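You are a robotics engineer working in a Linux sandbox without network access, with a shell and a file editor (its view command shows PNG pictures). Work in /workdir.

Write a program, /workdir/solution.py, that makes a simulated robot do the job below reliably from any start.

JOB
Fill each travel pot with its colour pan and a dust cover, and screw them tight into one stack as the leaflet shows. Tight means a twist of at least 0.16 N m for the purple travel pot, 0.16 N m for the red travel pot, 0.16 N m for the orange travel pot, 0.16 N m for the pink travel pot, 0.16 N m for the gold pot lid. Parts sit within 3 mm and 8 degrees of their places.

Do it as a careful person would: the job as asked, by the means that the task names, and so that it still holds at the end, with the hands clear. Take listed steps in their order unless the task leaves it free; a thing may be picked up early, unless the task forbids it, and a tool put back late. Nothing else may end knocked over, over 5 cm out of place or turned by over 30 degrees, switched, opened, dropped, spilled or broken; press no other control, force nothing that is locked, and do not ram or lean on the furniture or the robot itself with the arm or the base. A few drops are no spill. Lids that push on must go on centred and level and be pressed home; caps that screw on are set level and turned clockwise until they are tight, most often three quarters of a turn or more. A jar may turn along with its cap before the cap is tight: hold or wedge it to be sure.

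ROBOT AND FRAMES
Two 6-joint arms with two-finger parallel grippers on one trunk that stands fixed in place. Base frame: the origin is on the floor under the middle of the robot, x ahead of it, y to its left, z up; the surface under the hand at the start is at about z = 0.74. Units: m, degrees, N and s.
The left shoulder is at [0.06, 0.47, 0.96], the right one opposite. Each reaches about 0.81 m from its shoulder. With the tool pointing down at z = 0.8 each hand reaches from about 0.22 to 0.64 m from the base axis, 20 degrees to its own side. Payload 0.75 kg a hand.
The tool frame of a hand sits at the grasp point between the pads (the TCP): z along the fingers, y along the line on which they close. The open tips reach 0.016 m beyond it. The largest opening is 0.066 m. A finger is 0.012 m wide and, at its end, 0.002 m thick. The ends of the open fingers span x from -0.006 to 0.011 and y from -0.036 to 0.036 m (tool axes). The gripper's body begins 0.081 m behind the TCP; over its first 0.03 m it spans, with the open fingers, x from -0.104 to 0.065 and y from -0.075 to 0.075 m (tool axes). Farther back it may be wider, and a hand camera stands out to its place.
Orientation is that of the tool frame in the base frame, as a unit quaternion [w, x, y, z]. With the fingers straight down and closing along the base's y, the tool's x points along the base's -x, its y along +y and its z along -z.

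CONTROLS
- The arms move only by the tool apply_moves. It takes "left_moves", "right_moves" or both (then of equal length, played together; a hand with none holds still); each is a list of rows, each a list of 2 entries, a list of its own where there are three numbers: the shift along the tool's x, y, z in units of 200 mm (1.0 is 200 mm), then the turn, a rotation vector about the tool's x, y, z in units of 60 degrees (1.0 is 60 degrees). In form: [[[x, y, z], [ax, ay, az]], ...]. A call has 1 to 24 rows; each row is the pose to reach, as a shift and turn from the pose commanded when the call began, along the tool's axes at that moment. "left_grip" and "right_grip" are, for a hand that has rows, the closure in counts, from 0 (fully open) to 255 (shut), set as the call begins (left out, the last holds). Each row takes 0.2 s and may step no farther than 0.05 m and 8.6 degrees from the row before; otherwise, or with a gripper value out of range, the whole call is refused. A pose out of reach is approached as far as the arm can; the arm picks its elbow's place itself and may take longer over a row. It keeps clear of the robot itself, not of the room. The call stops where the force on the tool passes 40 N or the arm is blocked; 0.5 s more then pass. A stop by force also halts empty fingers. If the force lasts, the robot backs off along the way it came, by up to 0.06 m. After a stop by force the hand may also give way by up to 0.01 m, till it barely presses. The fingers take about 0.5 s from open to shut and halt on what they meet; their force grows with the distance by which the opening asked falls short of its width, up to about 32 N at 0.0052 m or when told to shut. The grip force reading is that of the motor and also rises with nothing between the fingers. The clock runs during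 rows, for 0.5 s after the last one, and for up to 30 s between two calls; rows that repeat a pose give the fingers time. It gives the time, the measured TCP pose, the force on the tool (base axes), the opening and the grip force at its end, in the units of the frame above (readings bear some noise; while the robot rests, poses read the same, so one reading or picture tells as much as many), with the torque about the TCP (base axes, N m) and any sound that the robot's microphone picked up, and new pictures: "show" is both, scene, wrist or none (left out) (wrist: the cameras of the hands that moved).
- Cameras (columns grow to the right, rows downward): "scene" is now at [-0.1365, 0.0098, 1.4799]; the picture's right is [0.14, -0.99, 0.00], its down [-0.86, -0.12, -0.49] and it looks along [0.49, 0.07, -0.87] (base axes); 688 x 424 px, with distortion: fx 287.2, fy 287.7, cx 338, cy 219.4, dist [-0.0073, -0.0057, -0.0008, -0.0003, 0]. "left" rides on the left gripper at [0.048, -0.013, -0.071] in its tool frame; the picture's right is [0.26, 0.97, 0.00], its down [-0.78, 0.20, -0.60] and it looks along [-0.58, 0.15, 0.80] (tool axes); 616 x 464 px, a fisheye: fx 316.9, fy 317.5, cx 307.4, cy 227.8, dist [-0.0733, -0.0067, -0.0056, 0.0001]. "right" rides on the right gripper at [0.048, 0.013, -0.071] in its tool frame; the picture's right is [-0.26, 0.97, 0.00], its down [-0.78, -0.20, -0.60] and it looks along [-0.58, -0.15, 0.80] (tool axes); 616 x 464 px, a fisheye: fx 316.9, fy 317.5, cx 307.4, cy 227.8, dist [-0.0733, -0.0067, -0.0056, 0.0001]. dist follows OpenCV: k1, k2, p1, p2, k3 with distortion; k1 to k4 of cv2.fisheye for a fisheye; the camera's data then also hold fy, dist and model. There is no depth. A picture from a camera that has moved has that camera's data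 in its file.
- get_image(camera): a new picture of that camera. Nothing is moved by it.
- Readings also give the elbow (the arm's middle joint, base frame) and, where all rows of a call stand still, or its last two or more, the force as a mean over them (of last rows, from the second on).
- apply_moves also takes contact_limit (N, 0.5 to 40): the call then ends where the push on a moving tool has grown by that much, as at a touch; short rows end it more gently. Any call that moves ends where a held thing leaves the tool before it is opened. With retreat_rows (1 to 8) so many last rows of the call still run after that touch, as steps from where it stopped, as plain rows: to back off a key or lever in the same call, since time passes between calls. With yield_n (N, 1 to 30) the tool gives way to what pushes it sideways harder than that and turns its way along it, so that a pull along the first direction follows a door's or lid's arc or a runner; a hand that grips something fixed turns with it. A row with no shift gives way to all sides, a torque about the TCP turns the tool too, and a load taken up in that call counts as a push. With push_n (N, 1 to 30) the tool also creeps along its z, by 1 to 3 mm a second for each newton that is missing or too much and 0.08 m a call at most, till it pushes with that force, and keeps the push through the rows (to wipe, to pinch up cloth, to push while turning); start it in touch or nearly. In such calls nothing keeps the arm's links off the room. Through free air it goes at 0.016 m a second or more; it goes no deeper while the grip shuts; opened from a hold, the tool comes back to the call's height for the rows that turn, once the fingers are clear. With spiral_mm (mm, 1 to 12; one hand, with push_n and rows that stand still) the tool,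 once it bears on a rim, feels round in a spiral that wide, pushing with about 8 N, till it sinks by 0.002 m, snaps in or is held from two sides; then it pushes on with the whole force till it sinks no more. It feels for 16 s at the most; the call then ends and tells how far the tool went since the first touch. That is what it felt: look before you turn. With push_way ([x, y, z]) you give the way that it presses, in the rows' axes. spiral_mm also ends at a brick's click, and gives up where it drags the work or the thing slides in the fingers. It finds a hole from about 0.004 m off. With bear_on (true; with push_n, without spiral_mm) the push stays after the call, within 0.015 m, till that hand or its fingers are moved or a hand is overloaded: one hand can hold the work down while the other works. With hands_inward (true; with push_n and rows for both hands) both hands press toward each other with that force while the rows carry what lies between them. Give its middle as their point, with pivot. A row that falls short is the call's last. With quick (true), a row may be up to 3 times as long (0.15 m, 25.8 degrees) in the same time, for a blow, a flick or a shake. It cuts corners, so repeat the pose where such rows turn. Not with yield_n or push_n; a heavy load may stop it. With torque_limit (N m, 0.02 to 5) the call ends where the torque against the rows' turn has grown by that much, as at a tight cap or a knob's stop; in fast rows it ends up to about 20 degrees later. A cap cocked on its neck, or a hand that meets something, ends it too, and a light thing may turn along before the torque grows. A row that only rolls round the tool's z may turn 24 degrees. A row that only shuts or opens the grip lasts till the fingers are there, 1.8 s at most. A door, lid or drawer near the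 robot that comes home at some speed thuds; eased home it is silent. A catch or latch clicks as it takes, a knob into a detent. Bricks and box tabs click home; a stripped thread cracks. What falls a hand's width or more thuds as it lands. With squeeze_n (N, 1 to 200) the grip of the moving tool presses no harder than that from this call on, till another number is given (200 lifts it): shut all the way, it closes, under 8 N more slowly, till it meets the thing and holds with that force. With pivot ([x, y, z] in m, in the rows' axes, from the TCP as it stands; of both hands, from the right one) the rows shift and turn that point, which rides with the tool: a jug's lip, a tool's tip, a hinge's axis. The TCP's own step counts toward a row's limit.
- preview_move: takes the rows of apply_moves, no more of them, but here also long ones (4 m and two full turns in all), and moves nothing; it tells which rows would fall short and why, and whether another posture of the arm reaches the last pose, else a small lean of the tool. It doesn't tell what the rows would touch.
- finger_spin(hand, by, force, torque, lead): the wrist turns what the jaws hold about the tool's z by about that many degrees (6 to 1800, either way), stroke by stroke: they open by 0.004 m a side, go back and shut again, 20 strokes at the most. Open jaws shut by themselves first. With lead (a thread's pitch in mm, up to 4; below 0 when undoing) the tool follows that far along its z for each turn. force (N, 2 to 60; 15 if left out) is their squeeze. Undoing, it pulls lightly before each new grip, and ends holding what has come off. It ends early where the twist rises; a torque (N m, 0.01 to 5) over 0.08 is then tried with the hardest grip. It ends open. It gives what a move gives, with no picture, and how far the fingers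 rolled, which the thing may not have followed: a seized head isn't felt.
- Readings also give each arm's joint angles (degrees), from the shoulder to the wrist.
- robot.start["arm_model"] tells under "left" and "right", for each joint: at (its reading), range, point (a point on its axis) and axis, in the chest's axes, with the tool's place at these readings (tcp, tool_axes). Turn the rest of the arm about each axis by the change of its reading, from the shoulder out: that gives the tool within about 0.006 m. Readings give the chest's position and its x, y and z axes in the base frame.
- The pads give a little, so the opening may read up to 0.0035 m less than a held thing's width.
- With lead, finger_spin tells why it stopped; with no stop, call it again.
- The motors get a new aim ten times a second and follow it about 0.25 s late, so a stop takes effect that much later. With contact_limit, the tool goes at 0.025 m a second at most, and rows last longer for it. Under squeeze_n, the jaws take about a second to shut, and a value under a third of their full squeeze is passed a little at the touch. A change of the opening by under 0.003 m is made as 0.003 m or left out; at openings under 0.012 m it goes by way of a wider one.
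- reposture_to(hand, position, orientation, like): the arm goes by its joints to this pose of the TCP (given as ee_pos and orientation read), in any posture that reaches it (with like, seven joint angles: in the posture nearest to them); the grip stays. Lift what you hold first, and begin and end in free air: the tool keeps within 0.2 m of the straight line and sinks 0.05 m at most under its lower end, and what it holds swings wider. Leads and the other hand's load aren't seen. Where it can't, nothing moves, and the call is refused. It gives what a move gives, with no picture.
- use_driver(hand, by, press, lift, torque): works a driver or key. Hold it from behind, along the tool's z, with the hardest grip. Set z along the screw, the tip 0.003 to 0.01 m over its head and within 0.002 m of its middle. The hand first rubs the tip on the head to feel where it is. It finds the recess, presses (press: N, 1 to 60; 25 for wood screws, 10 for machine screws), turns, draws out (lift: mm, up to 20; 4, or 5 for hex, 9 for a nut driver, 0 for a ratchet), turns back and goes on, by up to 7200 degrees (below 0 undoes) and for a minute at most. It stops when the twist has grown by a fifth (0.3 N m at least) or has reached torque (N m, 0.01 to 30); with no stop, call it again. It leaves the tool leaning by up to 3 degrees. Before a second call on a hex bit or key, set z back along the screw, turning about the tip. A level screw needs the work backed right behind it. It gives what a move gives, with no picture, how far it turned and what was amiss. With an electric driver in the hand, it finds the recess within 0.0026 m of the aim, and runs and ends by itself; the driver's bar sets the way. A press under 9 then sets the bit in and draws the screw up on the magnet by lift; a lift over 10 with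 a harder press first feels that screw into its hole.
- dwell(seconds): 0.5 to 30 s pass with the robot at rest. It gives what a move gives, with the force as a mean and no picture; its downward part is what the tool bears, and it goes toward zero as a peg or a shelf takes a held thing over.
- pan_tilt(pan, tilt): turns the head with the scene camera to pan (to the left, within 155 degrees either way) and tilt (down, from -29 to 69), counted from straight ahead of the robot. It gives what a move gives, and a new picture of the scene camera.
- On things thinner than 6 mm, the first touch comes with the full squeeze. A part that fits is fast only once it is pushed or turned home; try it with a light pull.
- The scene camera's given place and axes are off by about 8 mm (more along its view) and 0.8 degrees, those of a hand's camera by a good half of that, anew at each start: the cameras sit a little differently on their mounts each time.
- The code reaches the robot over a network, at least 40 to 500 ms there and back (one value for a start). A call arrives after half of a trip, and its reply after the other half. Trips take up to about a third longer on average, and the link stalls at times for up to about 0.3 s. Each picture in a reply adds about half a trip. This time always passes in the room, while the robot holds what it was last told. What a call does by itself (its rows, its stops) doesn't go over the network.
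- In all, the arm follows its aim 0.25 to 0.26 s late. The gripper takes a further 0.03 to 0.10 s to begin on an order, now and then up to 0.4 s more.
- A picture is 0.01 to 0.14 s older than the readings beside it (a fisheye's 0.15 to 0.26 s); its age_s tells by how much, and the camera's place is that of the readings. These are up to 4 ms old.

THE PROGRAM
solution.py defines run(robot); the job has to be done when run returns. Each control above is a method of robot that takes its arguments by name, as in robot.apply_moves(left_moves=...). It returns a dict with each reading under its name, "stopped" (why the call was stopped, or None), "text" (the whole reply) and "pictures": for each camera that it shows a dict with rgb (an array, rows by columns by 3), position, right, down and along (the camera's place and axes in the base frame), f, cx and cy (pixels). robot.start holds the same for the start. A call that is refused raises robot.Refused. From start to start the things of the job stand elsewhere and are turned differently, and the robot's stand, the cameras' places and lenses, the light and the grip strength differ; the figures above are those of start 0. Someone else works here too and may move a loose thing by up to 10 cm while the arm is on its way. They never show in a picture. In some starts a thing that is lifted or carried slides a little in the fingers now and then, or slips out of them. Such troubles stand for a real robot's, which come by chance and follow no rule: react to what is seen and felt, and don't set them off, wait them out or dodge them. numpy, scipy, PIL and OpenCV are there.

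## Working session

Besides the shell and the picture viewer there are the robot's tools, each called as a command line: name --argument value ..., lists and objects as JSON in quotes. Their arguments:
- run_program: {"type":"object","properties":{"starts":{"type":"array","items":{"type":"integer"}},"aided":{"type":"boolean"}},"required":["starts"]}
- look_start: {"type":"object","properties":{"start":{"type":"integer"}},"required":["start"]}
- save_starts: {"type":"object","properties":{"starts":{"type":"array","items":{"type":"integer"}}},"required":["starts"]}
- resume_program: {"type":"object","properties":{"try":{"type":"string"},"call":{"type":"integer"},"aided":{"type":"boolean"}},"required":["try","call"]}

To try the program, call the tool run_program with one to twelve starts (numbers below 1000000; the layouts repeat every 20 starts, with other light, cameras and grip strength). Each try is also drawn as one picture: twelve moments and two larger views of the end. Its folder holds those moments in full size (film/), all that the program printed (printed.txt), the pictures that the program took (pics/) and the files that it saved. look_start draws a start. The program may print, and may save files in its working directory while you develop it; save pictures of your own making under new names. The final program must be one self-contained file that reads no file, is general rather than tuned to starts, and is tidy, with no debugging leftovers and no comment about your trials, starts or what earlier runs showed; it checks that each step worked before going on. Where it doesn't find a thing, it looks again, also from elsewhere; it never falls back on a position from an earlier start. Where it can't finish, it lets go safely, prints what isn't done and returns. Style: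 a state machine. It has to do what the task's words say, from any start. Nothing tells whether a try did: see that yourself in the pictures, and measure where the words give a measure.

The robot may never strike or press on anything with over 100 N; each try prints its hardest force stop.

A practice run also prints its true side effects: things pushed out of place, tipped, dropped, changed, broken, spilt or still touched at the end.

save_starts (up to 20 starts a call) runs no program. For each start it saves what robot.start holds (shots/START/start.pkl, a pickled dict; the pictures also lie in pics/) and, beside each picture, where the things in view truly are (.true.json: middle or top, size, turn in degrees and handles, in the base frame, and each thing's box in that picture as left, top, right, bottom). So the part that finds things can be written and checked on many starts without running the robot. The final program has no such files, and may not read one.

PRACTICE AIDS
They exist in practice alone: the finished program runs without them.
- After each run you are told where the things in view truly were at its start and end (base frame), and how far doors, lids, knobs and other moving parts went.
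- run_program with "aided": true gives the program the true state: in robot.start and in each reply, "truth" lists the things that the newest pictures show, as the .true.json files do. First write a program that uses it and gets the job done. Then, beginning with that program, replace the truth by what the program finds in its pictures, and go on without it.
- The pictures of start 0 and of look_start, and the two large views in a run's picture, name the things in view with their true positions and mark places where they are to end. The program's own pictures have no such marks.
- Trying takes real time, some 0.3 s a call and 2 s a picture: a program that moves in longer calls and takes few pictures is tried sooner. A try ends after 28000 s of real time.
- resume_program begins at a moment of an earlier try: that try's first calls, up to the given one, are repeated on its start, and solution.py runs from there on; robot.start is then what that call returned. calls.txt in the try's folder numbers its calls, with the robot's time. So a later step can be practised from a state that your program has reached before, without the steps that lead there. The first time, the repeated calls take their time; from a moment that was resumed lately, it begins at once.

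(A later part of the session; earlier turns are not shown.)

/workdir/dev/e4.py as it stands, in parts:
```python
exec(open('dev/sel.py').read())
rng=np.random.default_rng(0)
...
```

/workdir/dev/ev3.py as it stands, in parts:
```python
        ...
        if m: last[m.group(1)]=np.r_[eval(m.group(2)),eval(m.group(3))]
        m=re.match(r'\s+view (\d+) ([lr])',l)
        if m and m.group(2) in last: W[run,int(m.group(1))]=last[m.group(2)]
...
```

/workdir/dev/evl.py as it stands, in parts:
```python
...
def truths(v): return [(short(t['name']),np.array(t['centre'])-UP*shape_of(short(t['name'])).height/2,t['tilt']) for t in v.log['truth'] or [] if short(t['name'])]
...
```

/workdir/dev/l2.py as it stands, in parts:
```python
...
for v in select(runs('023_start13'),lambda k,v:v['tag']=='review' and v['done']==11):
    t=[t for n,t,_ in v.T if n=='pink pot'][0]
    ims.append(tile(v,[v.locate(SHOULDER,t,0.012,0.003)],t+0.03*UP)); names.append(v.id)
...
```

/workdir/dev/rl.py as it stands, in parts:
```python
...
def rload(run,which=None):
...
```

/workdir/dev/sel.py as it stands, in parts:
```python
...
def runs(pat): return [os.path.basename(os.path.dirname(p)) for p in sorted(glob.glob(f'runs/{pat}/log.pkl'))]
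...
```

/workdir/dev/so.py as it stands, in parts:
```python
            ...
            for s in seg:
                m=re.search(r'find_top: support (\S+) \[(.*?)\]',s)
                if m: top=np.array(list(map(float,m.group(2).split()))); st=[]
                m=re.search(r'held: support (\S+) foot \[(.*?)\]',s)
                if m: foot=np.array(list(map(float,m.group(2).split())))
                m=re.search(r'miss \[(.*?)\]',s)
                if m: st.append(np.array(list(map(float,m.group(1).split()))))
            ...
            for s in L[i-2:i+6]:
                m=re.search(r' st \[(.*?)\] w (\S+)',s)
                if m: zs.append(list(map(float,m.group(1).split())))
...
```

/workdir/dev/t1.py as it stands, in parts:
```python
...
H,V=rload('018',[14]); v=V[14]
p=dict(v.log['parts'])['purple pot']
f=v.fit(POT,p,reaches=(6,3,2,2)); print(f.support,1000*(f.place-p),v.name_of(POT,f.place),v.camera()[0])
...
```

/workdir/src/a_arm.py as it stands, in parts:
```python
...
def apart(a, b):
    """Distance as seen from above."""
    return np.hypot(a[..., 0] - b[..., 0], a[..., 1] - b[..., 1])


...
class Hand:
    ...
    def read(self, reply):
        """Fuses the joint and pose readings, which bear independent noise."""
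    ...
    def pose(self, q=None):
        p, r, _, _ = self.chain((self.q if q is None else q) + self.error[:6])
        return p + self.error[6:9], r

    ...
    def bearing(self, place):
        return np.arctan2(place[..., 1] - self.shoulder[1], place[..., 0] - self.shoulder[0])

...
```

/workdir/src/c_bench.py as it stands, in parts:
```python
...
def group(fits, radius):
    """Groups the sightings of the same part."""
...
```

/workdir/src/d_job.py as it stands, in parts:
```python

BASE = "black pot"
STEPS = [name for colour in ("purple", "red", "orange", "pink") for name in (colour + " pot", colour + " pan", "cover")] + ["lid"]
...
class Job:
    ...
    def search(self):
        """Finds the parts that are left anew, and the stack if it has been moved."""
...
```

```bash
cd /workdir && cat > dev/so2.py <<'EOF'
exec(open('dev/sel.py').read())
import re
rows=[]
for r in sum([runs(a+'*') for a in sys.argv[1:]],[]):
    L=open(f'runs/{r}/trace.txt').read().split('\n')
    info={}
    for i,l in enumerate(L):
        m=re.match(r'\s+view (\d+)',l)
        if m and 'held:' in L[i+1] and 'find_top:' in L[i+2]:
            j=i
            while not re.match(r'[A-Z_]+ \d',L[j]): j-=1
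            if not L[j].startswith('SET_ON'): continue
            foot=np.array(list(map(float,re.search(r'foot \[(.*?)\]',L[i+1]).group(1).split())))/1000
            sup=float(re.search(r'support (\S+)',L[i+2]).group(1))
            top=np.array(list(map(float,re.search(r'support \S+ \[(.*?)\]',L[i+2]).group(1).split())))/1000
            st=[];k=i+3
            while not (' F ' in L[k] and 'miss' not in L[k+1]):
                m2=re.search(r'miss \[(.*?)\]',L[k])
                if m2: st.append(np.array(list(map(float,m2.group(1).split()))))
                k+=1
                if L[k].startswith('RUN_D'): break
            if L[k].startswith('RUN_D'): k+=1
            z=[float(re.search(r' st \[(.*?)\]',s).group(1).split()[2]) for s in L[k-3:k+5] if ' st [' in s]
            info[int(m.group(1))]=(foot,top,sup,st,z,any('TROUBLE' in s for s in L[k:k+6]))
    H,V=rload(r+'/',list(info))
    for k,v in V.items():
        foot,top,sup,st,z,bad=info[k]; h=v.hand; h.q=v.q; p,R=h.pose(); lp=p+R@foot
        n=v.log['load'][0]; T=truths(v); pots=['black pot','purple pot','red pot','orange pot','pink pot','lid']; below=pots[pots.index(n)-1]
        tl=[t for t in T if t[0]==n]; tt=[t for t in T if t[0]==below]
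        b=h.bearing(top); F=np.array([[np.cos(b),np.sin(b),0],[-np.sin(b),np.cos(b),0],[0,0,1]])
        e=F@((top-lp)-(tt[0][1]-tl[0][1]))*1000 if tl and tt else np.full(3,np.nan)
        if len(st)<2: continue
        print(r,k,n[:3],h.name[0],'out %.0f'%(1000*apart(top,h.shoulder)),'sup',sup,'aim err',e,'before',F@st[-2][:3],'land',F@st[-1][:3],'BAD' if bad else 'high' if st[-1][2]>2 else '')
        rows.append(np.r_[e,F@st[-2][:3],F@st[-1][:3]])
rows=np.array(rows); print(np.nanmean(rows,0),np.nanstd(rows,0))
EOF
python3 dev/so2.py 023; python3 dev/so2.py 024
```

```text
023_start10 30 pur r out 545 sup 1.0 aim err [-1.6 -0.4  0.5] before [-0.3  0.2  0.8] land [0.6 0.2 0.1] 
023_start10 43 red r out 550 sup 0.93 aim err [ 0.   0.5 -0.6] before [-0.1  0.7 -0.5] land [ 0.8 -0.2  1.2] 
023_start10 54 ora r out 549 sup 0.77 aim err [-2.   0.3 -0.6] before [-0.5 -0.1  1.4] land [0.8 0.6 1.7] 
023_start10 67 pin r out 548 sup 0.91 aim err [ 0.7 -0.1 -0.6] before [ 0.1  0.  -0.6] land [0.1 0.5 3. ] high
023_start10 156 lid r out 548 sup 1.0 aim err [-0.2  0.2 -0.2] before [-0.7 -0.6  0.7] land [ 0.6 -0.7  0.7] 
023_start11 17 pur r out 395 sup 1.0 aim err [ 0.2  0.9 -0.1] before [-0.3  0.6 -0.1] land [-0.7  0.4  0.7] 
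023_start11 28 red r out 394 sup 0.73 aim err [-0.4  0.2  0.1] before [-0.7 -0.1 -0.5] land [-0.1  0.   0.8] 
023_start11 41 ora r out 392 sup 0.82 aim err [-0.1  0.6  0.2] before [0.4 0.3 0.2] land [0.7 0.3 0.6] 
023_start11 54 pin r out 392 sup 0.85 aim err [-0.   1.3 -0.3] before [-0.2  0.5 -0.3] land [-0.1  1.2  1. ] 
023_start12 17 pur l out 403 sup 0.98 aim err [-0.3  0.7 -0.3] before [ 0.3 -0.2  0.2] land [-0.9 -0.2  0.6] 
023_start12 28 red l out 403 sup 0.84 aim err [0.2 0.7 0.1] before [-0.3  0.3  0.4] land [0.4 0.4 0.6] 
023_start12 39 ora l out 404 sup 0.86 aim err [ 0.4  0.8 -0.3] before [-0.5  0.2  0.1] land [-0.6  2.2  0.7] 
023_start12 52 pin l out 404 sup 0.89 aim err [-0.7  0.4 -0.4] before [0.3 0.8 0. ] land [0.1 1.1 0.7] 
023_start12 63 lid l out 402 sup 0.78 aim err [1.1 0.3 1. ] before [-0.1  0.5 -0.2] land [-1.   0.4 -1.7] 
023_start13 19 pur r out 520 sup 0.91 aim err [-0.7 -0.  -0.7] before [-0.   0.1 -1.4] land [0.6 0.3 0.5] 
023_start13 30 red r out 522 sup 0.9 aim err [-1.   1.2 -0.4] before [-0.3  0.2 -1. ] land [-0.7 -0.2  1.4] 
023_start13 55 ora r out 526 sup 0.88 aim err [ 0.3  0.7 -0.7] before [ 0.3 -0.6 -0.3] land [ 0.2 -0.6  1.1] 
023_start13 78 pin r out 528 sup 0.89 aim err [-0.5 -0.5 -1. ] before [-0.  -0.6 -0.4] land [-0.4 -0.1  1.2] 
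023_start13 179 lid r out 527 sup 0.96 aim err [ 0.4 -0.1 -0.7] before [ 0.3  0.6 -0.8] land [-0.3  0.3  0. ] 
023_start14 26 pur r out 422 sup 0.98 aim err [ 0.7  0.2 -0.7] before [-0.1 -0.   0.6] land [-0.1 -0.7  0.6] 
023_start14 37 red r out 423 sup 0.82 aim err [ 1.5  0.3 -0.5] before [0.3 0.4 0.2] land [0.5 0.1 0.4] 
023_start14 50 ora r out 423 sup 0.84 aim err [ 0.3 -0.1  0.2] before [-0.2  0.6 -0.5] land [0.4 0.7 0.5] 
023_start14 63 pin r out 423 sup 0.91 aim err [0.1 0.3 0.3] before [-0.4  0.1 -0.3] land [0.8 0.3 0.7] 
023_start14 140 lid r out 425 sup 0.93 aim err [0.5 0.2 1. ] before [0.6 0.2 0. ] land [-0.   0.3 -0.3] 
023_start15 19 pur r out 417 sup 1.0 aim err [-0.5  0.4  0.1] before [ 0.1  0.  -0.4] land [ 0.2 -0.3  1.5] 
023_start15 32 red r out 417 sup 0.79 aim err [-0.4  0.3  0.1] before [ 0.3 -0.4  1.1] land [ 1.  -0.5  3.2] high
023_start15 55 ora r out 417 sup 0.9 aim err [-0.5  0.3 -0. ] before [-0.  -0.4 -0.2] land [ 0.3 -0.5  1. ] 
023_start15 68 pin r out 417 sup 0.9 aim err [0.1 0.9 0.1] before [-0.4 -0.5 -0.1] land [ 0.5 -0.5  0.7] 
023_start6 15 pur l out 516 sup 1.0 aim err [ 0.8  1.5 -0.7] before [-0.7 -0.2  0.7] land [-0.1  0.1  0.2] 
023_start6 26 red l out 517 sup 0.83 aim err [-0.4  0.  -0.2] before [ 0.5 -0.3  0.1] land [0.6 0.2 0.3] 
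023_start6 37 ora l out 515 sup 0.88 aim err [0.2 0.2 0.4] before [-0.5 -0.2 -1. ] land [-0.8 -0.2  0.6] 
023_start6 50 pin l out 514 sup 0.82 aim err [-0.1 -0.7  0.9] before [0.2 0.2 0.2] land [-0.3 -0.   0.4] 
023_start6 149 lid l out 513 sup 0.89 aim err [-0.4 -0.6  0.5] before [0.3 0.2 0.3] land [1.1 0.5 1.1] 
023_start8 29 pur r out 452 sup 0.93 aim err [ 0.1  0.1 -0.5] before [0.  0.2 0.2] land [ 1.  -0.3  0.7] 
023_start8 40 red r out 451 sup 0.91 aim err [-0.4  0.2 -1.1] before [ 0.2 -0.2  0.2] land [0.7 0.1 1.2] 
023_start8 51 ora r out 452 sup 0.84 aim err [-1.5  0.2 -1.1] before [-0.4  0.6 -0. ] land [0.5 0.1 1.4] 
023_start8 62 pin r out 452 sup 0.88 aim err [-0.8 -0.4 -0.5] before [0.1 0.1 0.5] land [0.8 0.1 1.6] 
[-0.1  0.3 -0.2 -0.1  0.1 -0.   0.2  0.1  0.8] [0.7 0.5 0.5 0.3 0.4 0.6 0.6 0.5 0.8]
024_start0 19 pur r out 516 sup 1.0 aim err [ 0.9 -0.3 -0.1] before [ 0.4 -0.4  0.1] land [ 0.2 -0.8  0.7] 
024_start0 30 red r out 517 sup 0.83 aim err [ 0.5  1.  -1.5] before [-0.4  0.1  0.6] land [ 2.  -0.4  2.7] BAD
024_start1 15 pur r out 432 sup 0.98 aim err [ 0.7 -0.4  0.1] before [-0.1 -1.4 -0.1] land [-0.4 -0.9  0.4] 
024_start1 26 red r out 432 sup 0.79 aim err [-0.3  1.  -0.1] before [-0.6 -0.2 -0.3] land [ 0.5 -0.5  0.5] 
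024_start1 37 ora r out 431 sup 0.81 aim err [-0.7 -0.6 -0.7] before [ 0.  -0.5 -0.6] land [0.7 0.1 0.6] 
024_start1 50 pin r out 431 sup 0.93 aim err [-2.4  1.3 -0.5] before [0.6 0.  1.5] land [ 1.1 -0.5  1.9] 
024_start1 61 lid r out 427 sup 0.98 aim err [ 0.2 -0.   1. ] before [-0.4  0.   0.7] land [ 0.  -0.4  0.8] 
024_start16 19 pur l out 522 sup 0.93 aim err [ 0.4 -0.2 -0.8] before [-0.7 -0.  -0.7] land [ 0. -0.  1.] 
024_start16 30 red l out 523 sup 0.8 aim err [-0.8 -0.1 -0.5] before [-0.5  0.1  0.4] land [ 0.6 -0.4  2.9] high
024_start16 53 ora l out 525 sup 0.9 aim err [-1.4 -1.  -0.6] before [-0.4 -0.3 -0.5] land [ 0.  -0.2  0.8] 
024_start16 66 pin l out 525 sup 0.88 aim err [-0.3 -0.9 -0.3] before [0.3 0.1 0.5] land [1.3 0.2 3.1] BAD
024_start17 17 pur r out 539 sup 0.98 aim err [-0.8 -0.6  0.1] before [0.4 0.4 0.3] land [-0.7  0.2  0.4] 
024_start17 28 red r out 539 sup 0.86 aim err [-0.6 -2.  -0.8] before [ 0.2 -0.1  0.3] land [ 0.5 -0.7  0.5] 
024_start17 41 ora r out 540 sup 0.81 aim err [-0.6 -0.7 -0.7] before [ 0.5 -0.2  0.3] land [-0.5  0.1  1.6] 
024_start17 50 pin r out 539 sup 0.9 aim err [-0.  -0.5 -0.5] before [ 0.   0.2 -0.1] land [0.8 0.9 0.6] 
024_start17 63 lid r out 539 sup 1.0 aim err [ 0.5 -0.1  0.1] before [-0.4 -0.2  1.2] land [ 1.   0.2 -0.7] 
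024_start18 17 pur l out 469 sup 1.0 aim err [-0.1  0.3 -0.6] before [ 0.  -0.   1.3] land [-0.3  0.2  1. ] 
024_start18 26 red l out 470 sup 0.84 aim err [ 0.4  1.1 -0.5] before [0.6 0.3 0.9] land [1.8 0.3 2.6] BAD
024_start19 17 pur r out 539 sup 0.93 aim err [ 0.3  0.3 -0.7] before [-0.2 -0.3  0.7] land [ 0.2 -0.4  2.5] BAD
024_start19 29 red r out 539 sup 0.79 aim err [ 0.  -1.9 -0.1] before [0.6 0.1 0.2] land [0.4 0.4 1. ] 
024_start19 40 ora r out 542 sup 0.78 aim err [-0.6  0.7 -0.7] before [ 0.3 -0.2  1.4] land [ 1.  -0.1  1.7] 
024_start19 51 pin r out 540 sup 1.0 aim err [-0.5  0.  -0.6] before [-0.3  0.   0.7] land [-0.6  0.1  1.2] 
024_start19 66 lid r out 539 sup 0.98 aim err [ 0.6 -0.5 -0.3] before [0.1 0.5 0.1] land [ 0.2  0.2 -0.8] 
024_start2 30 pur l out 380 sup 0.89 aim err [-1.7 -1.1 -0.4] before [-0.6 -0.1  0.8] land [ 0.5 -0.2  0.9] 
024_start2 39 red l out 384 sup 0.83 aim err [-0.2  0.1 -0.1] before [-0.1 -0.  -0.5] land [0.6 0.6 0.6] 
024_start2 52 ora l out 385 sup 0.82 aim err [ 0.5 -0.2 -0.1] before [-0.2  0.  -0.4] land [ 1.9 -0.1  2.1] high
024_start2 65 pin l out 387 sup 0.73 aim err [ 0.4 -0.1 -0.8] before [-0.2  0.   0.1] land [-0.6  0.   1. ] 
024_start2 78 lid l out 389 sup 0.85 aim err [ 0.4 -1.3  0.6] before [-0.7  1.3  0. ] land [-0.4  1.3  0.6] 
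024_start3 27 pur r out 545 sup 0.91 aim err [ 1.1  0.2 -0.4] before [ 0.2 -0.5 -1.4] land [ 2.3 -0.1  2.4] BAD
024_start4 30 pur r out 524 sup 0.95 aim err [-0.3  0.2 -0.6] before [-0.2 -0.3  0.3] land [ 0.2 -0.3  1.1] 
024_start4 41 red r out 522 sup 0.98 aim err [-1.1 -0.7 -0.5] before [ 0.1 -0.2  0.2] land [-1.4  0.7  1.2] 
024_start4 52 ora r out 522 sup 0.91 aim err [-0.5  0.8 -0.7] before [ 0.6  0.2 -0.8] land [ 0.1 -0.5  1. ] 
024_start4 65 pin r out 522 sup 0.95 aim err [ 0.1  0.1 -0.6] before [-0.3  0.4  1.3] land [-0.2  0.4 -0.2] 
024_start4 76 lid r out 523 sup 0.98 aim err [-0.3  0.3 -0.5] before [-0.1 -0.1 -1.1] land [-0.2  0.6  0.3] 
024_start5 19 pur r out 544 sup 0.95 aim err [-1.2 -0.5 -0.1] before [1.4 0.5 0.4] land [-0.2  0.5  0.5] 
024_start5 30 red r out 544 sup 0.9 aim err [ 0.   0.3 -0.9] before [0.  0.6 0.1] land [-0.5  0.4  0.9] 
024_start5 39 ora r out 544 sup 0.8 aim err [ 0.3  1.  -0.7] before [ 0.1 -0.  -0.2] land [-0.7  0.2  0.8] 
024_start5 48 pin r out 543 sup 0.8 aim err [ 0.1 -0.1 -0.4] before [ 0.4 -0.5 -0.3] land [ 0.9 -0.6  0.6] 
024_start5 96 lid r out 542 sup 0.96 aim err [-0.   0.3  0.8] before [-0.3  0.4 -0.3] land [-0.2  0.6 -1.2] 
024_start7 19 pur r out 531 sup 0.98 aim err [-0.3 -0.1 -0.1] before [0.1 0.3 0.2] land [-0.4 -0.2  0.4] 
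024_start7 30 red r out 530 sup 0.91 aim err [ 0.1  0.9 -0.3] before [ 0.2 -0.1 -0.1] land [-0.  -0.5  1.1] 
024_start7 41 ora r out 529 sup 0.8 aim err [-0.7  0.9  0. ] before [ 0.1 -0.2 -0.7] land [ 1.1 -0.5  0.3] 
024_start7 52 pin r out 529 sup 0.91 aim err [-1.   0.1 -0.8] before [-0.4  0.1 -0.1] land [ 0.3 -0.3  0.5] 
024_start7 65 lid r out 527 sup 0.96 aim err [-1.   0.5 -0.4] before [-0.6  0.1  0.1] land [-0.3  0.2  0.4] 
024_start9 32 pur r out 545 sup 1.0 aim err [ 0.8  1.  -0.5] before [-0.7 -0.1  0.9] land [0.9 0.1 1. ] 
024_start9 45 red r out 546 sup 0.87 aim err [-0.1 -0.1 -0.3] before [0.4 0.2 0.9] land [-0.2  0.1  2. ] 
024_start9 56 ora r out 547 sup 0.82 aim err [-1.1  0.8 -0.5] before [-0.2 -0.3  0.3] land [1.4 0.1 1.6] 
024_start9 71 pin r out 547 sup 0.84 aim err [-0.   1.3 -0.9] before [ 0.2 -0.1  1.2] land [ 0.5 -0.1  1.5] 
024_start9 82 lid r out 548 sup 0.98 aim err [0.6 0.7 1. ] before [ 0.6  0.2 -0.7] land [1.2 0.1 0.5] 
[-0.2  0.  -0.4 -0.  -0.   0.2  0.3  0.   1. ] [0.7 0.8 0.5 0.4 0.4 0.7 0.8 0.4 0.9]
```

```bash
cd /workdir && sed -n 172,296p runs/024_start3/trace.txt | grep -v "miss\|roll 20" | cut -c1-200
```

```text
  #66 190.0 r st [ 452.08  -86.3   827.67 -149.86   -0.82] w 65.1 F [-2.1, -2.1, -3.0] M [0.15, -0.06, 0.0]  
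REVIEW 0  real 257
  #67 192.3 r st [ 440.08 -116.1   845.43 -150.17   -0.27] w 65.1 F [0.0, 1.3, -2.0] M [0.19, -0.09, -0.05]  
   view 28 right black pot [453 -86 756] t0 y-72 | purple pot [451 -77 784] t17 y-135
   find_top: support 0.72 [451.2  -80.84 765.18] moved [ 1.56  8.41 -0.07]
NUDGE 0  real 260
  #68 196.7 r st [ 446.84 -101.4   840.82  -60.29   -0.08] w 65.1 F [-6.9, -9.3, 0.4] M [-0.02, -0.06, 0.0]  
  #69 200.8 r st [449.57 -90.04 837.45   0.04  -0.17] w 65.1 F [-2.7, -1.4, -1.3] M [0.06, -0.16, 0.0]  
  #70 203.0 r st [448.79 -88.94 790.68  -0.15  -0.05] w 65.1 F [-1.7, -1.4, -1.7] M [0.18, -0.09, -0.04]  
  #71 204.7 r st [448.45 -89.6  788.83  -0.09  -0.02] w 65.1 F [9.2, 9.7, -1.5] M [-0.08, 0.15, 0.01]  
  #72 206.4 r st [447.7  -90.   788.73  -0.16  -0.24] w 65.1 F [3.3, 4.0, -2.5] M [-0.15, 0.1, 0.05]  
  #73 208.0 r st [447.94 -90.2  788.8   -0.17  -0.24] w 65.1 F [-1.2, -1.6, -1.6] M [-0.05, 0.05, 0.01]  
  #74 209.5 r st [448.33 -89.69 789.22  -0.1   -0.07] w 51.1 F [3.7, 3.2, -1.4] M [-0.07, 0.16, -0.03]  
  #75 210.7 r st [448.75 -89.59 789.29  -0.03   0.04] w 65.9 F [2.8, 2.6, -1.4] M [-0.08, 0.16, 0.02]  
  #76 212.9 r st [447.98 -90.24 837.62  -0.13   0.08] w 65.9 F [-4.3, -4.6, -1.9] M [0.08, -0.18, 0.02]  
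  #77 218.0 r st [450.94 -88.93 838.26  89.78  -0.15] w 65.9 F [-0.5, -1.9, -1.5] M [-0.06, -0.08, 0.04]  
  #78 220.2 r st [449.22 -88.52 790.2   89.8    0.11] w 65.9 F [0.0, 1.1, -0.8] M [0.16, -0.08, -0.05]  
  #79 226.1 r st [449.12 -88.97 791.04  89.86   0.03] w 51.1 F [0.3, -0.9, -0.8] M [0.06, 0.04, -0.04]  
  #80 227.3 r st [449.74 -88.64 789.85  89.88   0.02] w 65.9 F [0.4, 0.4, -1.8] M [0.18, -0.12, -0.02]  
  #81 229.5 r st [450.09 -87.9  837.26  89.87   0.03] w 65.9 F [-1.9, -1.3, -1.4] M [0.05, -0.16, 0.01]  
RETAKE 0  real 300
  #82 233.4 r st [448.55 -89.31 835.75 149.81   0.05] w 65.9 F [-4.3, -4.3, -1.8] M [0.14, -0.09, -0.01]  
  #83 235.6 r st [449.01 -88.82 787.35 149.99   0.02] w 65.9 F [2.3, 2.1, -0.6] M [-0.11, 0.06, 0.06]  
  #84 237.2 r st [449.06 -88.51 787.13 150.    -0.05] w 65.9 F [-3.0, -1.6, -1.5] M [0.18, -0.07, -0.05]  
  #85 238.9 r st [449.72 -89.37 787.87 150.1   -0.06] w 65.9 F [1.9, 1.6, -1.9] M [-0.14, 0.13, 0.03]  
  #86 240.5 r st [449.15 -88.88 785.06 150.05   0.05] w 65.9 F [2.7, 4.6, -2.0] M [-0.09, 0.19, -0.03]  
  #87 242.3 r st [449.67 -88.4  787.95 150.    -0.01] w 49.5 F [-6.5, -5.3, -0.8] M [0.13, -0.08, -0.03]  
RUN_DOWN 0  real 313
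  #88 243.5 r st [449.54 -88.12 785.95 149.89   0.11] w 49.1 F [-7.0, -7.8, 6.9] M [0.21, -0.12, 0.0]  
  #89 247.3 r st [ 450.86  -90.24  784.89 -149.63    0.33] w 48.8 F [-4.3, -4.4, 6.8] M [0.03, -0.05, 0.08]  
     roll 300 lag 0.34
  #90 248.6 r st [ 450.87  -90.25  785.01 -149.87    0.24] w 48.8 F [-0.6, -1.1, -2.9] M [0.08, -0.14, 0.01]  
HOLD 0  real 324
  #91 252.2 l st [544.62 130.47 955.15   0.08  89.96] w 65.9 F [-5.4, 3.8, 3.1] M [0.18, 0.16, -0.05]  
  #92 254.7 r st [ 450.44  -90.17  879.32 -150.13    0.07] w 48.8 F [-6.6, -5.5, -1.3] M [-0.03, -0.05, -0.02]  
  #93 259.3 l st [446.44 -88.22 840.12   0.06  89.68] w 65.9 F [1.3, -0.9, -1.5] M [0.07, 0.14, 0.05]  
  #94 261.0 l st [446.4  -87.01 834.56  -0.16  89.28] w 65.9 F [-1.2, 1.6, -3.2] M [-0.15, -0.12, 0.03]  
  #95 262.8 l st [448.7  -86.69 840.37   0.06  89.78] w 65.9 F [-0.8, 1.0, -0.5] M [-0.14, -0.17, -0.02]  
  #96 264.6 l st [448.01 -86.35 836.03   0.    89.5 ] w 65.9 F [1.8, -3.1, -4.5] M [0.16, 0.08, 0.0]  
  #97 266.4 l st [447.87 -86.24 836.14  -0.22  89.49] w 48.4 F [2.3, -4.4, -0.6] M [0.05, 0.05, 0.08]  
TIGHTEN 0  real 349
  #98 267.6 r st [ 450.67  -89.03  880.46 -150.24   -0.07] w 65.9 F [-6.6, -6.3, -1.6] M [0.18, -0.11, 0.04]  
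  #99 271.5 r st [450.99 -88.92 879.88 149.96  -0.18] w 65.9 F [-0.5, -1.2, -1.2] M [0.04, -0.2, -0.02]  
     roll -300 lag -0.31
  #100 273.2 r st [451.36 -89.27 880.03 150.01  -0.22] w 48.8 F [-0.6, -0.1, 0.6] M [0.11, 0.01, 0.03]  
  #101 274.4 r st [451.63 -89.02 879.89 131.01  -0.34] w 48.8 F [1.7, 1.3, 1.7] M [0.16, -0.23, 0.09]  
  #102 275.7 r st [451.31 -88.77 879.99 110.92  -0.23] w 48.4 F [1.2, 1.3, 1.3] M [0.15, -0.07, 0.04]  
  #103 276.9 r st [451.06 -88.87 879.95  90.92  -0.08] w 48.4 F [-1.0, -2.2, 0.8] M [0.26, -0.3, 0.11]  
  #104 278.1 r st [451.35 -88.78 880.11  71.41   0.06] w 48.4 F [-3.6, -3.0, -0.1] M [0.44, -0.56, 0.1]  
  #105 279.4 r st [452.18 -89.51 880.36  51.17   0.15] w 48.4 F [-6.8, -7.0, -0.1] M [0.35, -0.47, 0.06]  
  #106 280.6 r st [452.17 -90.93 880.45  31.13   0.02] w 48.0 F [-3.3, -4.4, -0.6] M [0.15, -0.4, 0.06]  
  #107 281.8 r st [452.34 -90.92 880.57  11.37   0.19] w 48.0 F [-3.0, -2.3, -0.5] M [0.11, -0.32, 0.12]  
  #108 283.1 r st [452.13 -90.61 880.64  -7.86   0.26] w 48.0 F [3.2, 1.3, 0.7] M [-0.1, -0.04, 0.23]  
  #109 284.3 r st [451.88 -90.72 880.69 -13.28   0.17] w 48.0 F [-5.4, -6.8, -1.1] M [0.15, -0.18, 0.21]  
     roll 5 lag 1.39
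  #110 285.5 r st [452.79 -90.12 880.69 -18.47   0.47] w 48.0 F [4.2, 2.2, 1.4] M [0.07, -0.06, 0.18]  
     roll 5 lag 1.20
  #111 286.8 r st [451.11 -89.46 880.7  -36.51   0.34] w 48.0 F [-1.6, -3.5, -0.3] M [0.18, -0.1, 0.46]  
  #112 288.2 r st [451.71 -89.01 880.64 -41.52   0.49] w 48.0 F [7.9, 6.4, 4.1] M [-0.21, 0.08, 0.48]  
     roll 5 lag 3.10
  #113 289.4 r st [451.35 -89.21 880.43 -46.81   0.43] w 48.0 F [-3.7, -4.9, -0.3] M [0.23, -0.18, 0.37]  
     roll 5 lag 2.80
  #114 290.7 r st [451.02 -89.7  880.81 -52.38   0.21] w 48.0 F [-3.1, -4.1, 0.3] M [-0.24, 0.0, 0.31]  
     roll 5 lag 2.29
  #115 291.9 r st [451.13 -89.74 880.9  -57.78   0.22] w 48.4 F [-3.7, -3.5, 1.6] M [0.09, -0.16, 0.29]  
     roll 5 lag 1.89
  #116 293.1 r st [450.84 -89.81 881.01 -62.19   0.17] w 48.4 F [-8.3, -10.3, -0.7] M [0.2, -0.17, 0.42]  
     roll 5 lag 2.49
  #117 294.4 r st [451.11 -89.17 880.97 -64.58   0.27] w 48.4 F [-5.4, -6.0, 0.3] M [0.18, -0.14, 0.79]  
     roll 5 lag 5.08
  #118 295.6 r st [450.86 -89.34 881.2  -64.82   0.29] w 48.4 F [-1.9, -3.2, 0.4] M [-0.05, 0.14, -0.01]  
     roll -5 lag -0.29
SET_DOWN 0  real 400
  #119 297.2 l st [448.1  -86.76 838.96  -0.    89.65] w 65.9 F [1.9, -1.6, -3.2] M [-0.14, 0.0, -0.01]  
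  #120 302.1 l st [546.34 128.14 953.71   0.12  90.4 ] w 65.9 F [-1.8, 0.7, 0.5] M [-0.05, -0.16, -0.04]  
  #121 304.5 r st [448.2  -90.3  790.39 -64.72  -0.11] w 48.4 F [-8.0, -7.2, -0.4] M [0.16, -0.07, -0.02]  
  #122 305.8 r st [448.14 -89.88 790.83 -64.78  -0.18] w 64.4 F [-6.2, -5.3, -0.7] M [-0.03, -0.02, 0.05]  
  #123 307.8 r st [446.85 -90.92 826.37 -64.83  -0.24] w 64.4 F [3.8, 3.5, -2.5] M [-0.04, 0.15, -0.03]  
INSPECT 0  real 421
  #124 311.5 l st [ 252.59  399.05 1020.41   -0.16    0.17] w 65.9 F [5.8, -1.6, 1.6] M [-0.01, -0.19, 0.0]  
  #125 313.7 r st [477.15 -98.62 841.29 -60.27  -0.18] w 64.4 F [-4.1, -3.6, -1.5] M [-0.05, -0.01, -0.01]  
   view 29 right black pot [ 473 -101  816] t1 y67 | purple pot [ 472 -100  843] t1 y82
NOTE find_top failed
TROUBLE the purple pot is not in its place
RECOVER 0  real 433
FREE 0 right real 433
  #126 315.0 r st [477.87 -97.77 841.3  -60.27  -0.03] w 64.4 F [3.8, 2.8, -0.4] M [-0.04, 0.18, 0.0]  
  #127 317.0 r st [477.67 -99.1  875.44 -60.33  -0.25] w 64.4 F [0.7, 1.4, -2.1] M [0.01, 0.05, -0.01]  
  #128 318.0 r st [478.49 -98.06 875.33 -60.32  -0.04] w 64.4 F [9.3, 9.0, -0.6] M [-0.08, 0.16, 0.02]  
REVIEW 0  real 439
  #129 320.1 r st [478.3  -98.49 843.49 -59.93  -0.25] w 64.4 F [1.0, 0.6, -3.1] M [0.04, -0.2, 0.0]  
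```

```bash
cd /workdir && sed -n 362,462p runs/024_start0/trace.txt | grep -v "miss\|roll 20" | cut -c1-200;  sed -n 322,332p runs/024_start18/trace.txt | cut -c1-200
```

```text
  #150 351.9 r st [ 452.51 -127.04  852.04 -149.57   -0.91] w 65.1 F [-2.3, -1.4, -0.8] M [0.03, -0.07, -0.01]  
REVIEW 3  real 489
  #151 354.0 r st [ 438.73 -156.42  870.66 -149.92   -0.27] w 65.1 F [0.9, 0.7, -2.1] M [-0.01, -0.22, -0.01]  
   view 31 right purple pot [ 454 -129  781] t0 y-74 | cover [ 454 -129  791] t0 y31 | red pot [ 452 -126  812] t3 y66
   find_top: support 0.98 [ 451.22 -127.03  795.38] moved [2.33 2.52 4.88]
NUDGE 3  real 493
  #152 358.4 r st [ 445.83 -142.08  864.46  -60.11    0.06] w 65.1 F [-8.5, -8.2, -0.8] M [0.09, -0.14, -0.02]  
  #153 362.4 r st [ 450.23 -128.82  862.38   -0.07    0.23] w 65.1 F [7.9, 6.7, -0.7] M [-0.17, 0.06, 0.03]  
  #154 364.6 r st [ 448.5  -130.22  815.85    0.13   -0.07] w 65.1 F [-4.6, -4.6, -1.5] M [0.09, 0.01, -0.03]  
  #155 366.2 r st [ 449.17 -129.48  814.2     0.06    0.16] w 65.1 F [5.1, 2.8, -2.0] M [-0.08, 0.11, 0.01]  
  #156 367.3 r st [ 449.15 -129.5   814.5     0.06    0.18] w 51.0 F [4.1, 3.5, 0.0] M [-0.13, 0.15, 0.02]  
  #157 368.4 r st [ 449.15 -129.5   814.5     0.06    0.18] w 66.0 F [4.0, 4.1, -0.8] M [-0.12, 0.12, 0.0]  
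  #158 370.6 r st [ 449.37 -128.77  862.72    0.13    0.38] w 66.0 F [-0.2, 0.6, -1.3] M [0.01, -0.12, -0.02]  
  #159 375.6 r st [ 450.56 -129.29  862.11   90.14   -0.29] w 66.0 F [5.9, 6.3, -0.2] M [-0.12, 0.14, -0.01]  
  #160 377.9 r st [ 448.31 -130.57  814.69   90.11   -0.1 ] w 66.0 F [-4.1, -2.5, -1.7] M [0.03, -0.12, 0.02]  
  #161 379.5 r st [ 449.   -128.91  813.79   89.86    0.09] w 66.0 F [4.4, 4.5, -0.9] M [-0.09, 0.18, 0.0]  
  #162 380.7 r st [ 449.67 -130.15  814.13   90.07   -0.27] w 51.0 F [-1.3, -1.4, -1.1] M [0.2, -0.1, -0.03]  
  #163 381.9 r st [ 449.75 -130.09  814.22   90.07   -0.28] w 66.0 F [0.9, 1.2, -0.4] M [-0.06, 0.08, -0.02]  
  #164 384.1 r st [ 449.81 -130.41  862.93   90.01   -0.38] w 66.0 F [5.5, 4.2, -0.6] M [-0.14, 0.15, 0.01]  
RETAKE 3  real 519
  #165 387.8 r st [ 449.38 -129.53  861.82  150.29   -0.  ] w 66.0 F [0.0, 1.2, -1.1] M [0.04, 0.03, -0.02]  
  #166 390.0 r st [ 450.66 -130.81  814.51  150.22   -0.09] w 66.0 F [2.5, 2.6, -1.2] M [0.06, 0.01, -0.01]  
  #167 391.8 r st [ 449.75 -129.98  814.35  150.05   -0.03] w 66.0 F [3.2, 3.1, -1.2] M [-0.12, 0.07, -0.01]  
  #168 393.4 r st [ 449.8  -129.88  814.4   150.13   -0.1 ] w 66.0 F [3.6, 3.9, -0.8] M [-0.13, 0.11, 0.01]  
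  #169 394.9 r st [ 449.75 -130.01  814.4   150.03   -0.08] w 66.0 F [2.2, 1.5, -1.0] M [-0.08, 0.13, 0.0]  
  #170 396.6 r st [ 449.9  -129.62  814.48  150.04   -0.17] w 51.6 F [2.0, 1.1, 1.6] M [-0.11, 0.15, 0.0]  
RUN_DOWN 3  real 531
  #171 397.7 r st [ 450.88 -130.21  813.61  150.22   -0.29] w 51.6 F [2.4, 2.1, 7.2] M [-0.11, 0.12, 0.06]  
  #172 401.5 r st [ 448.28 -128.27  811.73 -149.3     0.18] w 48.9 F [-4.7, -2.2, 6.6] M [0.01, -0.11, 0.03]  
     roll 300 lag 0.49
  #173 402.6 r st [ 448.53 -128.22  811.88 -149.4     0.14] w 48.9 F [3.9, 3.3, 0.3] M [-0.19, 0.17, -0.1]  
HOLD 3  real 542
  #174 406.2 l st [556.64  95.46 939.62  -0.06  89.81] w 64.8 F [-6.4, 5.1, 3.5] M [0.15, 0.19, -0.01]  
  #175 408.4 r st [ 447.81 -128.5   861.98 -149.4     0.26] w 48.9 F [0.2, 0.2, -1.3] M [-0.04, 0.0, 0.0]  
  #176 412.9 l st [ 443.79 -126.06  822.64   -0.02   89.72] w 64.8 F [-2.0, 1.8, -0.1] M [0.12, 0.15, 0.03]  
  #177 414.2 l st [ 443.61 -126.15  822.86   -0.12   89.81] w 0.0 F [0.6, -1.2, -1.9] M [-0.07, 0.03, 0.03]  
TROUBLE no proper hold
RECOVER 3  real 559
  #178 415.2 r st [ 448.12 -128.26  862.69 -149.38    0.12] w 48.9 F [0.5, 1.4, -1.3] M [-0.04, 0.03, 0.0]  
  #179 416.6 l st [ 445.1  -125.35  823.74    0.18   89.96] w 66.0 F [1.2, -0.6, -1.2] M [0.17, 0.03, -0.05]  
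  #180 421.4 l st [557.94  92.93 934.47  -0.15  90.21] w 66.0 F [1.9, -2.0, -2.7] M [-0.15, -0.16, 0.01]  
FREE 3 right real 569
  #181 423.6 r st [ 449.37 -128.48  812.11 -149.17   -0.16] w 48.9 F [-0.6, -0.2, -0.5] M [0.0, -0.14, 0.07]  
  #182 424.5 r st [ 449.38 -128.54  812.1  -149.16   -0.16] w 64.8 F [-2.7, -2.0, -1.9] M [0.18, -0.09, -0.08]  
  #183 426.4 r st [ 448.83 -129.02  847.21 -148.99   -0.18] w 64.8 F [-0.8, 0.0, -1.7] M [0.04, -0.06, 0.01]  
  #184 427.4 r st [ 448.91 -129.02  847.36 -148.99   -0.2 ] w 64.8 F [-0.3, -0.2, -0.9] M [0.07, -0.07, 0.01]  
REVIEW 3  real 576
  #185 430.9 l st [ 253.1   398.1  1020.7    -0.02    0.46] w 66.0 F [5.6, -2.7, 2.6] M [-0.08, -0.24, 0.01]  
  #186 433.1 r st [ 438.44 -157.37  870.9  -149.87   -0.13] w 64.8 F [1.0, 0.4, 0.0] M [-0.06, -0.13, 0.01]  
   view 32 right purple pot [ 451 -128  781] t0 y-8 | cover [ 452 -129  791] t0 y99 | red pot [ 445 -131  809] t13 y140
   find_top: support 0.75 [ 442.91 -133.17  789.43] moved [-5.98 -3.62 -1.07]
RETAKE 3  real 583
  #187 438.3 r st [ 440.22 -150.11  866.49  -63.09   -0.13] w 64.8 F [-1.0, -1.7, 1.4] M [-0.18, 0.11, 0.03]  
  #188 443.3 r st [ 443.17 -139.55  860.54   89.82   -0.38] w 64.8 F [-8.4, -8.2, -1.2] M [0.14, -0.13, 0.01]  
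  #189 448.0 r st [ 443.64 -132.43  858.55  149.93   -0.06] w 64.8 F [5.9, 4.3, -0.4] M [-0.11, 0.12, -0.02]  
  #190 450.2 r st [ 444.31 -132.52  810.29  150.02   -0.27] w 64.8 F [7.6, 6.7, -1.4] M [-0.12, 0.19, 0.01]  
  #191 451.8 r st [ 443.28 -133.5   811.38  150.03   -0.01] w 64.8 F [3.6, 4.0, -1.0] M [-0.09, 0.13, 0.0]  
  #192 453.6 r st [ 443.   -133.22  811.36  150.04    0.04] w 48.9 F [0.2, -0.4, 0.2] M [0.06, -0.2, 0.01]  
RUN_DOWN 3  real 604
  #193 454.7 r st [ 443.15 -133.29  810.7   150.21    0.  ] w 48.9 F [1.7, 0.9, 8.9] M [-0.18, 0.14, 0.0]  
  #194 458.5 r st [ 442.16 -133.68  810.66 -149.16    0.48] w 48.9 F [-4.9, -3.1, 9.4] M [0.13, -0.05, 0.13]  
     roll 300 lag 0.70
  #195 459.7 r st [ 442.75 -133.12  811.04 -148.97    0.32] w 48.9 F [4.4, 4.9, -0.2] M [-0.14, 0.17, -0.01]  
HOLD 3  real 616
  #196 463.3 l st [553.51  90.96 939.69   0.2   89.83] w 66.0 F [-5.6, 5.9, 3.5] M [0.2, 0.17, -0.05]  
  #197 465.4 r st [ 442.43 -133.53  861.6  -148.91    0.52] w 48.9 F [-0.5, 0.5, -1.5] M [-0.09, 0.05, 0.0]  
  #198 470.0 l st [ 438.31 -130.5   822.93   -0.07   89.79] w 66.0 F [2.1, -2.7, -2.3] M [0.16, 0.13, 0.11]  
  #199 471.5 l st [ 439.42 -129.29  821.26    0.08   89.9 ] w 66.0 F [1.2, -3.3, -3.7] M [-0.25, -0.07, 0.02]  
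  #200 472.9 l st [ 439.08 -129.49  821.51   -0.02   89.89] w 0.0 F [1.7, -2.4, -3.2] M [0.07, 0.07, 0.03]  
TROUBLE no proper hold
RECOVER 3  real 642
  #201 473.8 r st [ 442.6  -133.29  862.09 -148.91    0.41] w 48.9 F [2.7, 1.9, -0.4] M [-0.11, 0.08, 0.01]  
  #202 476.1 l st [ 439.18 -129.57  821.64   -0.02   89.84] w 66.0 F [-1.4, 3.1, -0.3] M [-0.23, -0.13, 0.02]  
  #203 480.6 l st [554.98  87.91 933.81   0.05  90.02] w 66.0 F [0.0, 0.7, -0.1] M [0.13, 0.26, 0.05]  
  #135 324.7 l st [ 349.76   97.71  818.09 -149.53   -0.72] w 65.1 F [-0.7, 0.7, -0.2] M [-0.08, -0.14, -0.03]  
  #136 326.9 l st [ 350.69   98.6   853.04 -149.65   -0.66] w 65.1 F [-1.9, 3.1, -2.6] M [-0.15, -0.08, -0.04]  
     miss [ 0.92  0.88 -0.05 -0.12  0.05] lag [ 0.13 -0.04  0.05  0.05 -0.1   0.07]
  #137 327.9 l st [ 350.87   98.38  853.18 -149.65   -0.69] w 65.1 F [-1.9, 3.2, -1.7] M [-0.17, -0.1, 0.03]  
REVIEW 3  real 465
  #138 330.4 l st [ 321.53  109.36  871.88 -150.05   -0.26] w 65.1 F [1.1, -2.2, -1.0] M [0.04, -0.06, -0.04]  
     miss [ 0.27 -1.66  1.08 -0.05 -0.26] lag [-0.05  0.04  0.13 -0.11  0.16  0.13]
   view 27 left purple pan [349  96 781] t0 y-64 | purple pot [349  94 781] t0 y2 | cover [349  94 791] t0 y-153
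NOTE find_top failed
   find_top: support 0.90 [347.63  97.3  765.22] moved [-1.03 -1.5  -0.03]
SEARCH 3  real 469
```

```bash
cd /workdir && python3 dev/rl.py show 024_start3/ 28 29 30 && cp view/a.png view/b.png && python3 dev/rl.py show 024_start0/ 31 32 33; sed -n 296,300p runs/024_start3/trace.txt | cut -c1-200
```

```text
  #129 320.1 r st [478.3  -98.49 843.49 -59.93  -0.25] w 64.4 F [1.0, 0.6, -3.1] M [0.04, -0.2, 0.0]  
     miss [ 0.18  0.18 -2.06  0.07 -0.25] lag [ 0.05 -0.41  0.43 -0.12 -0.27  0.14]
   view 30 right black pot [ 474 -100  818] t1 y68 | purple pot [ 474 -100  845] t1 y83
NOTE find_top failed
NOTE find_top failed
```

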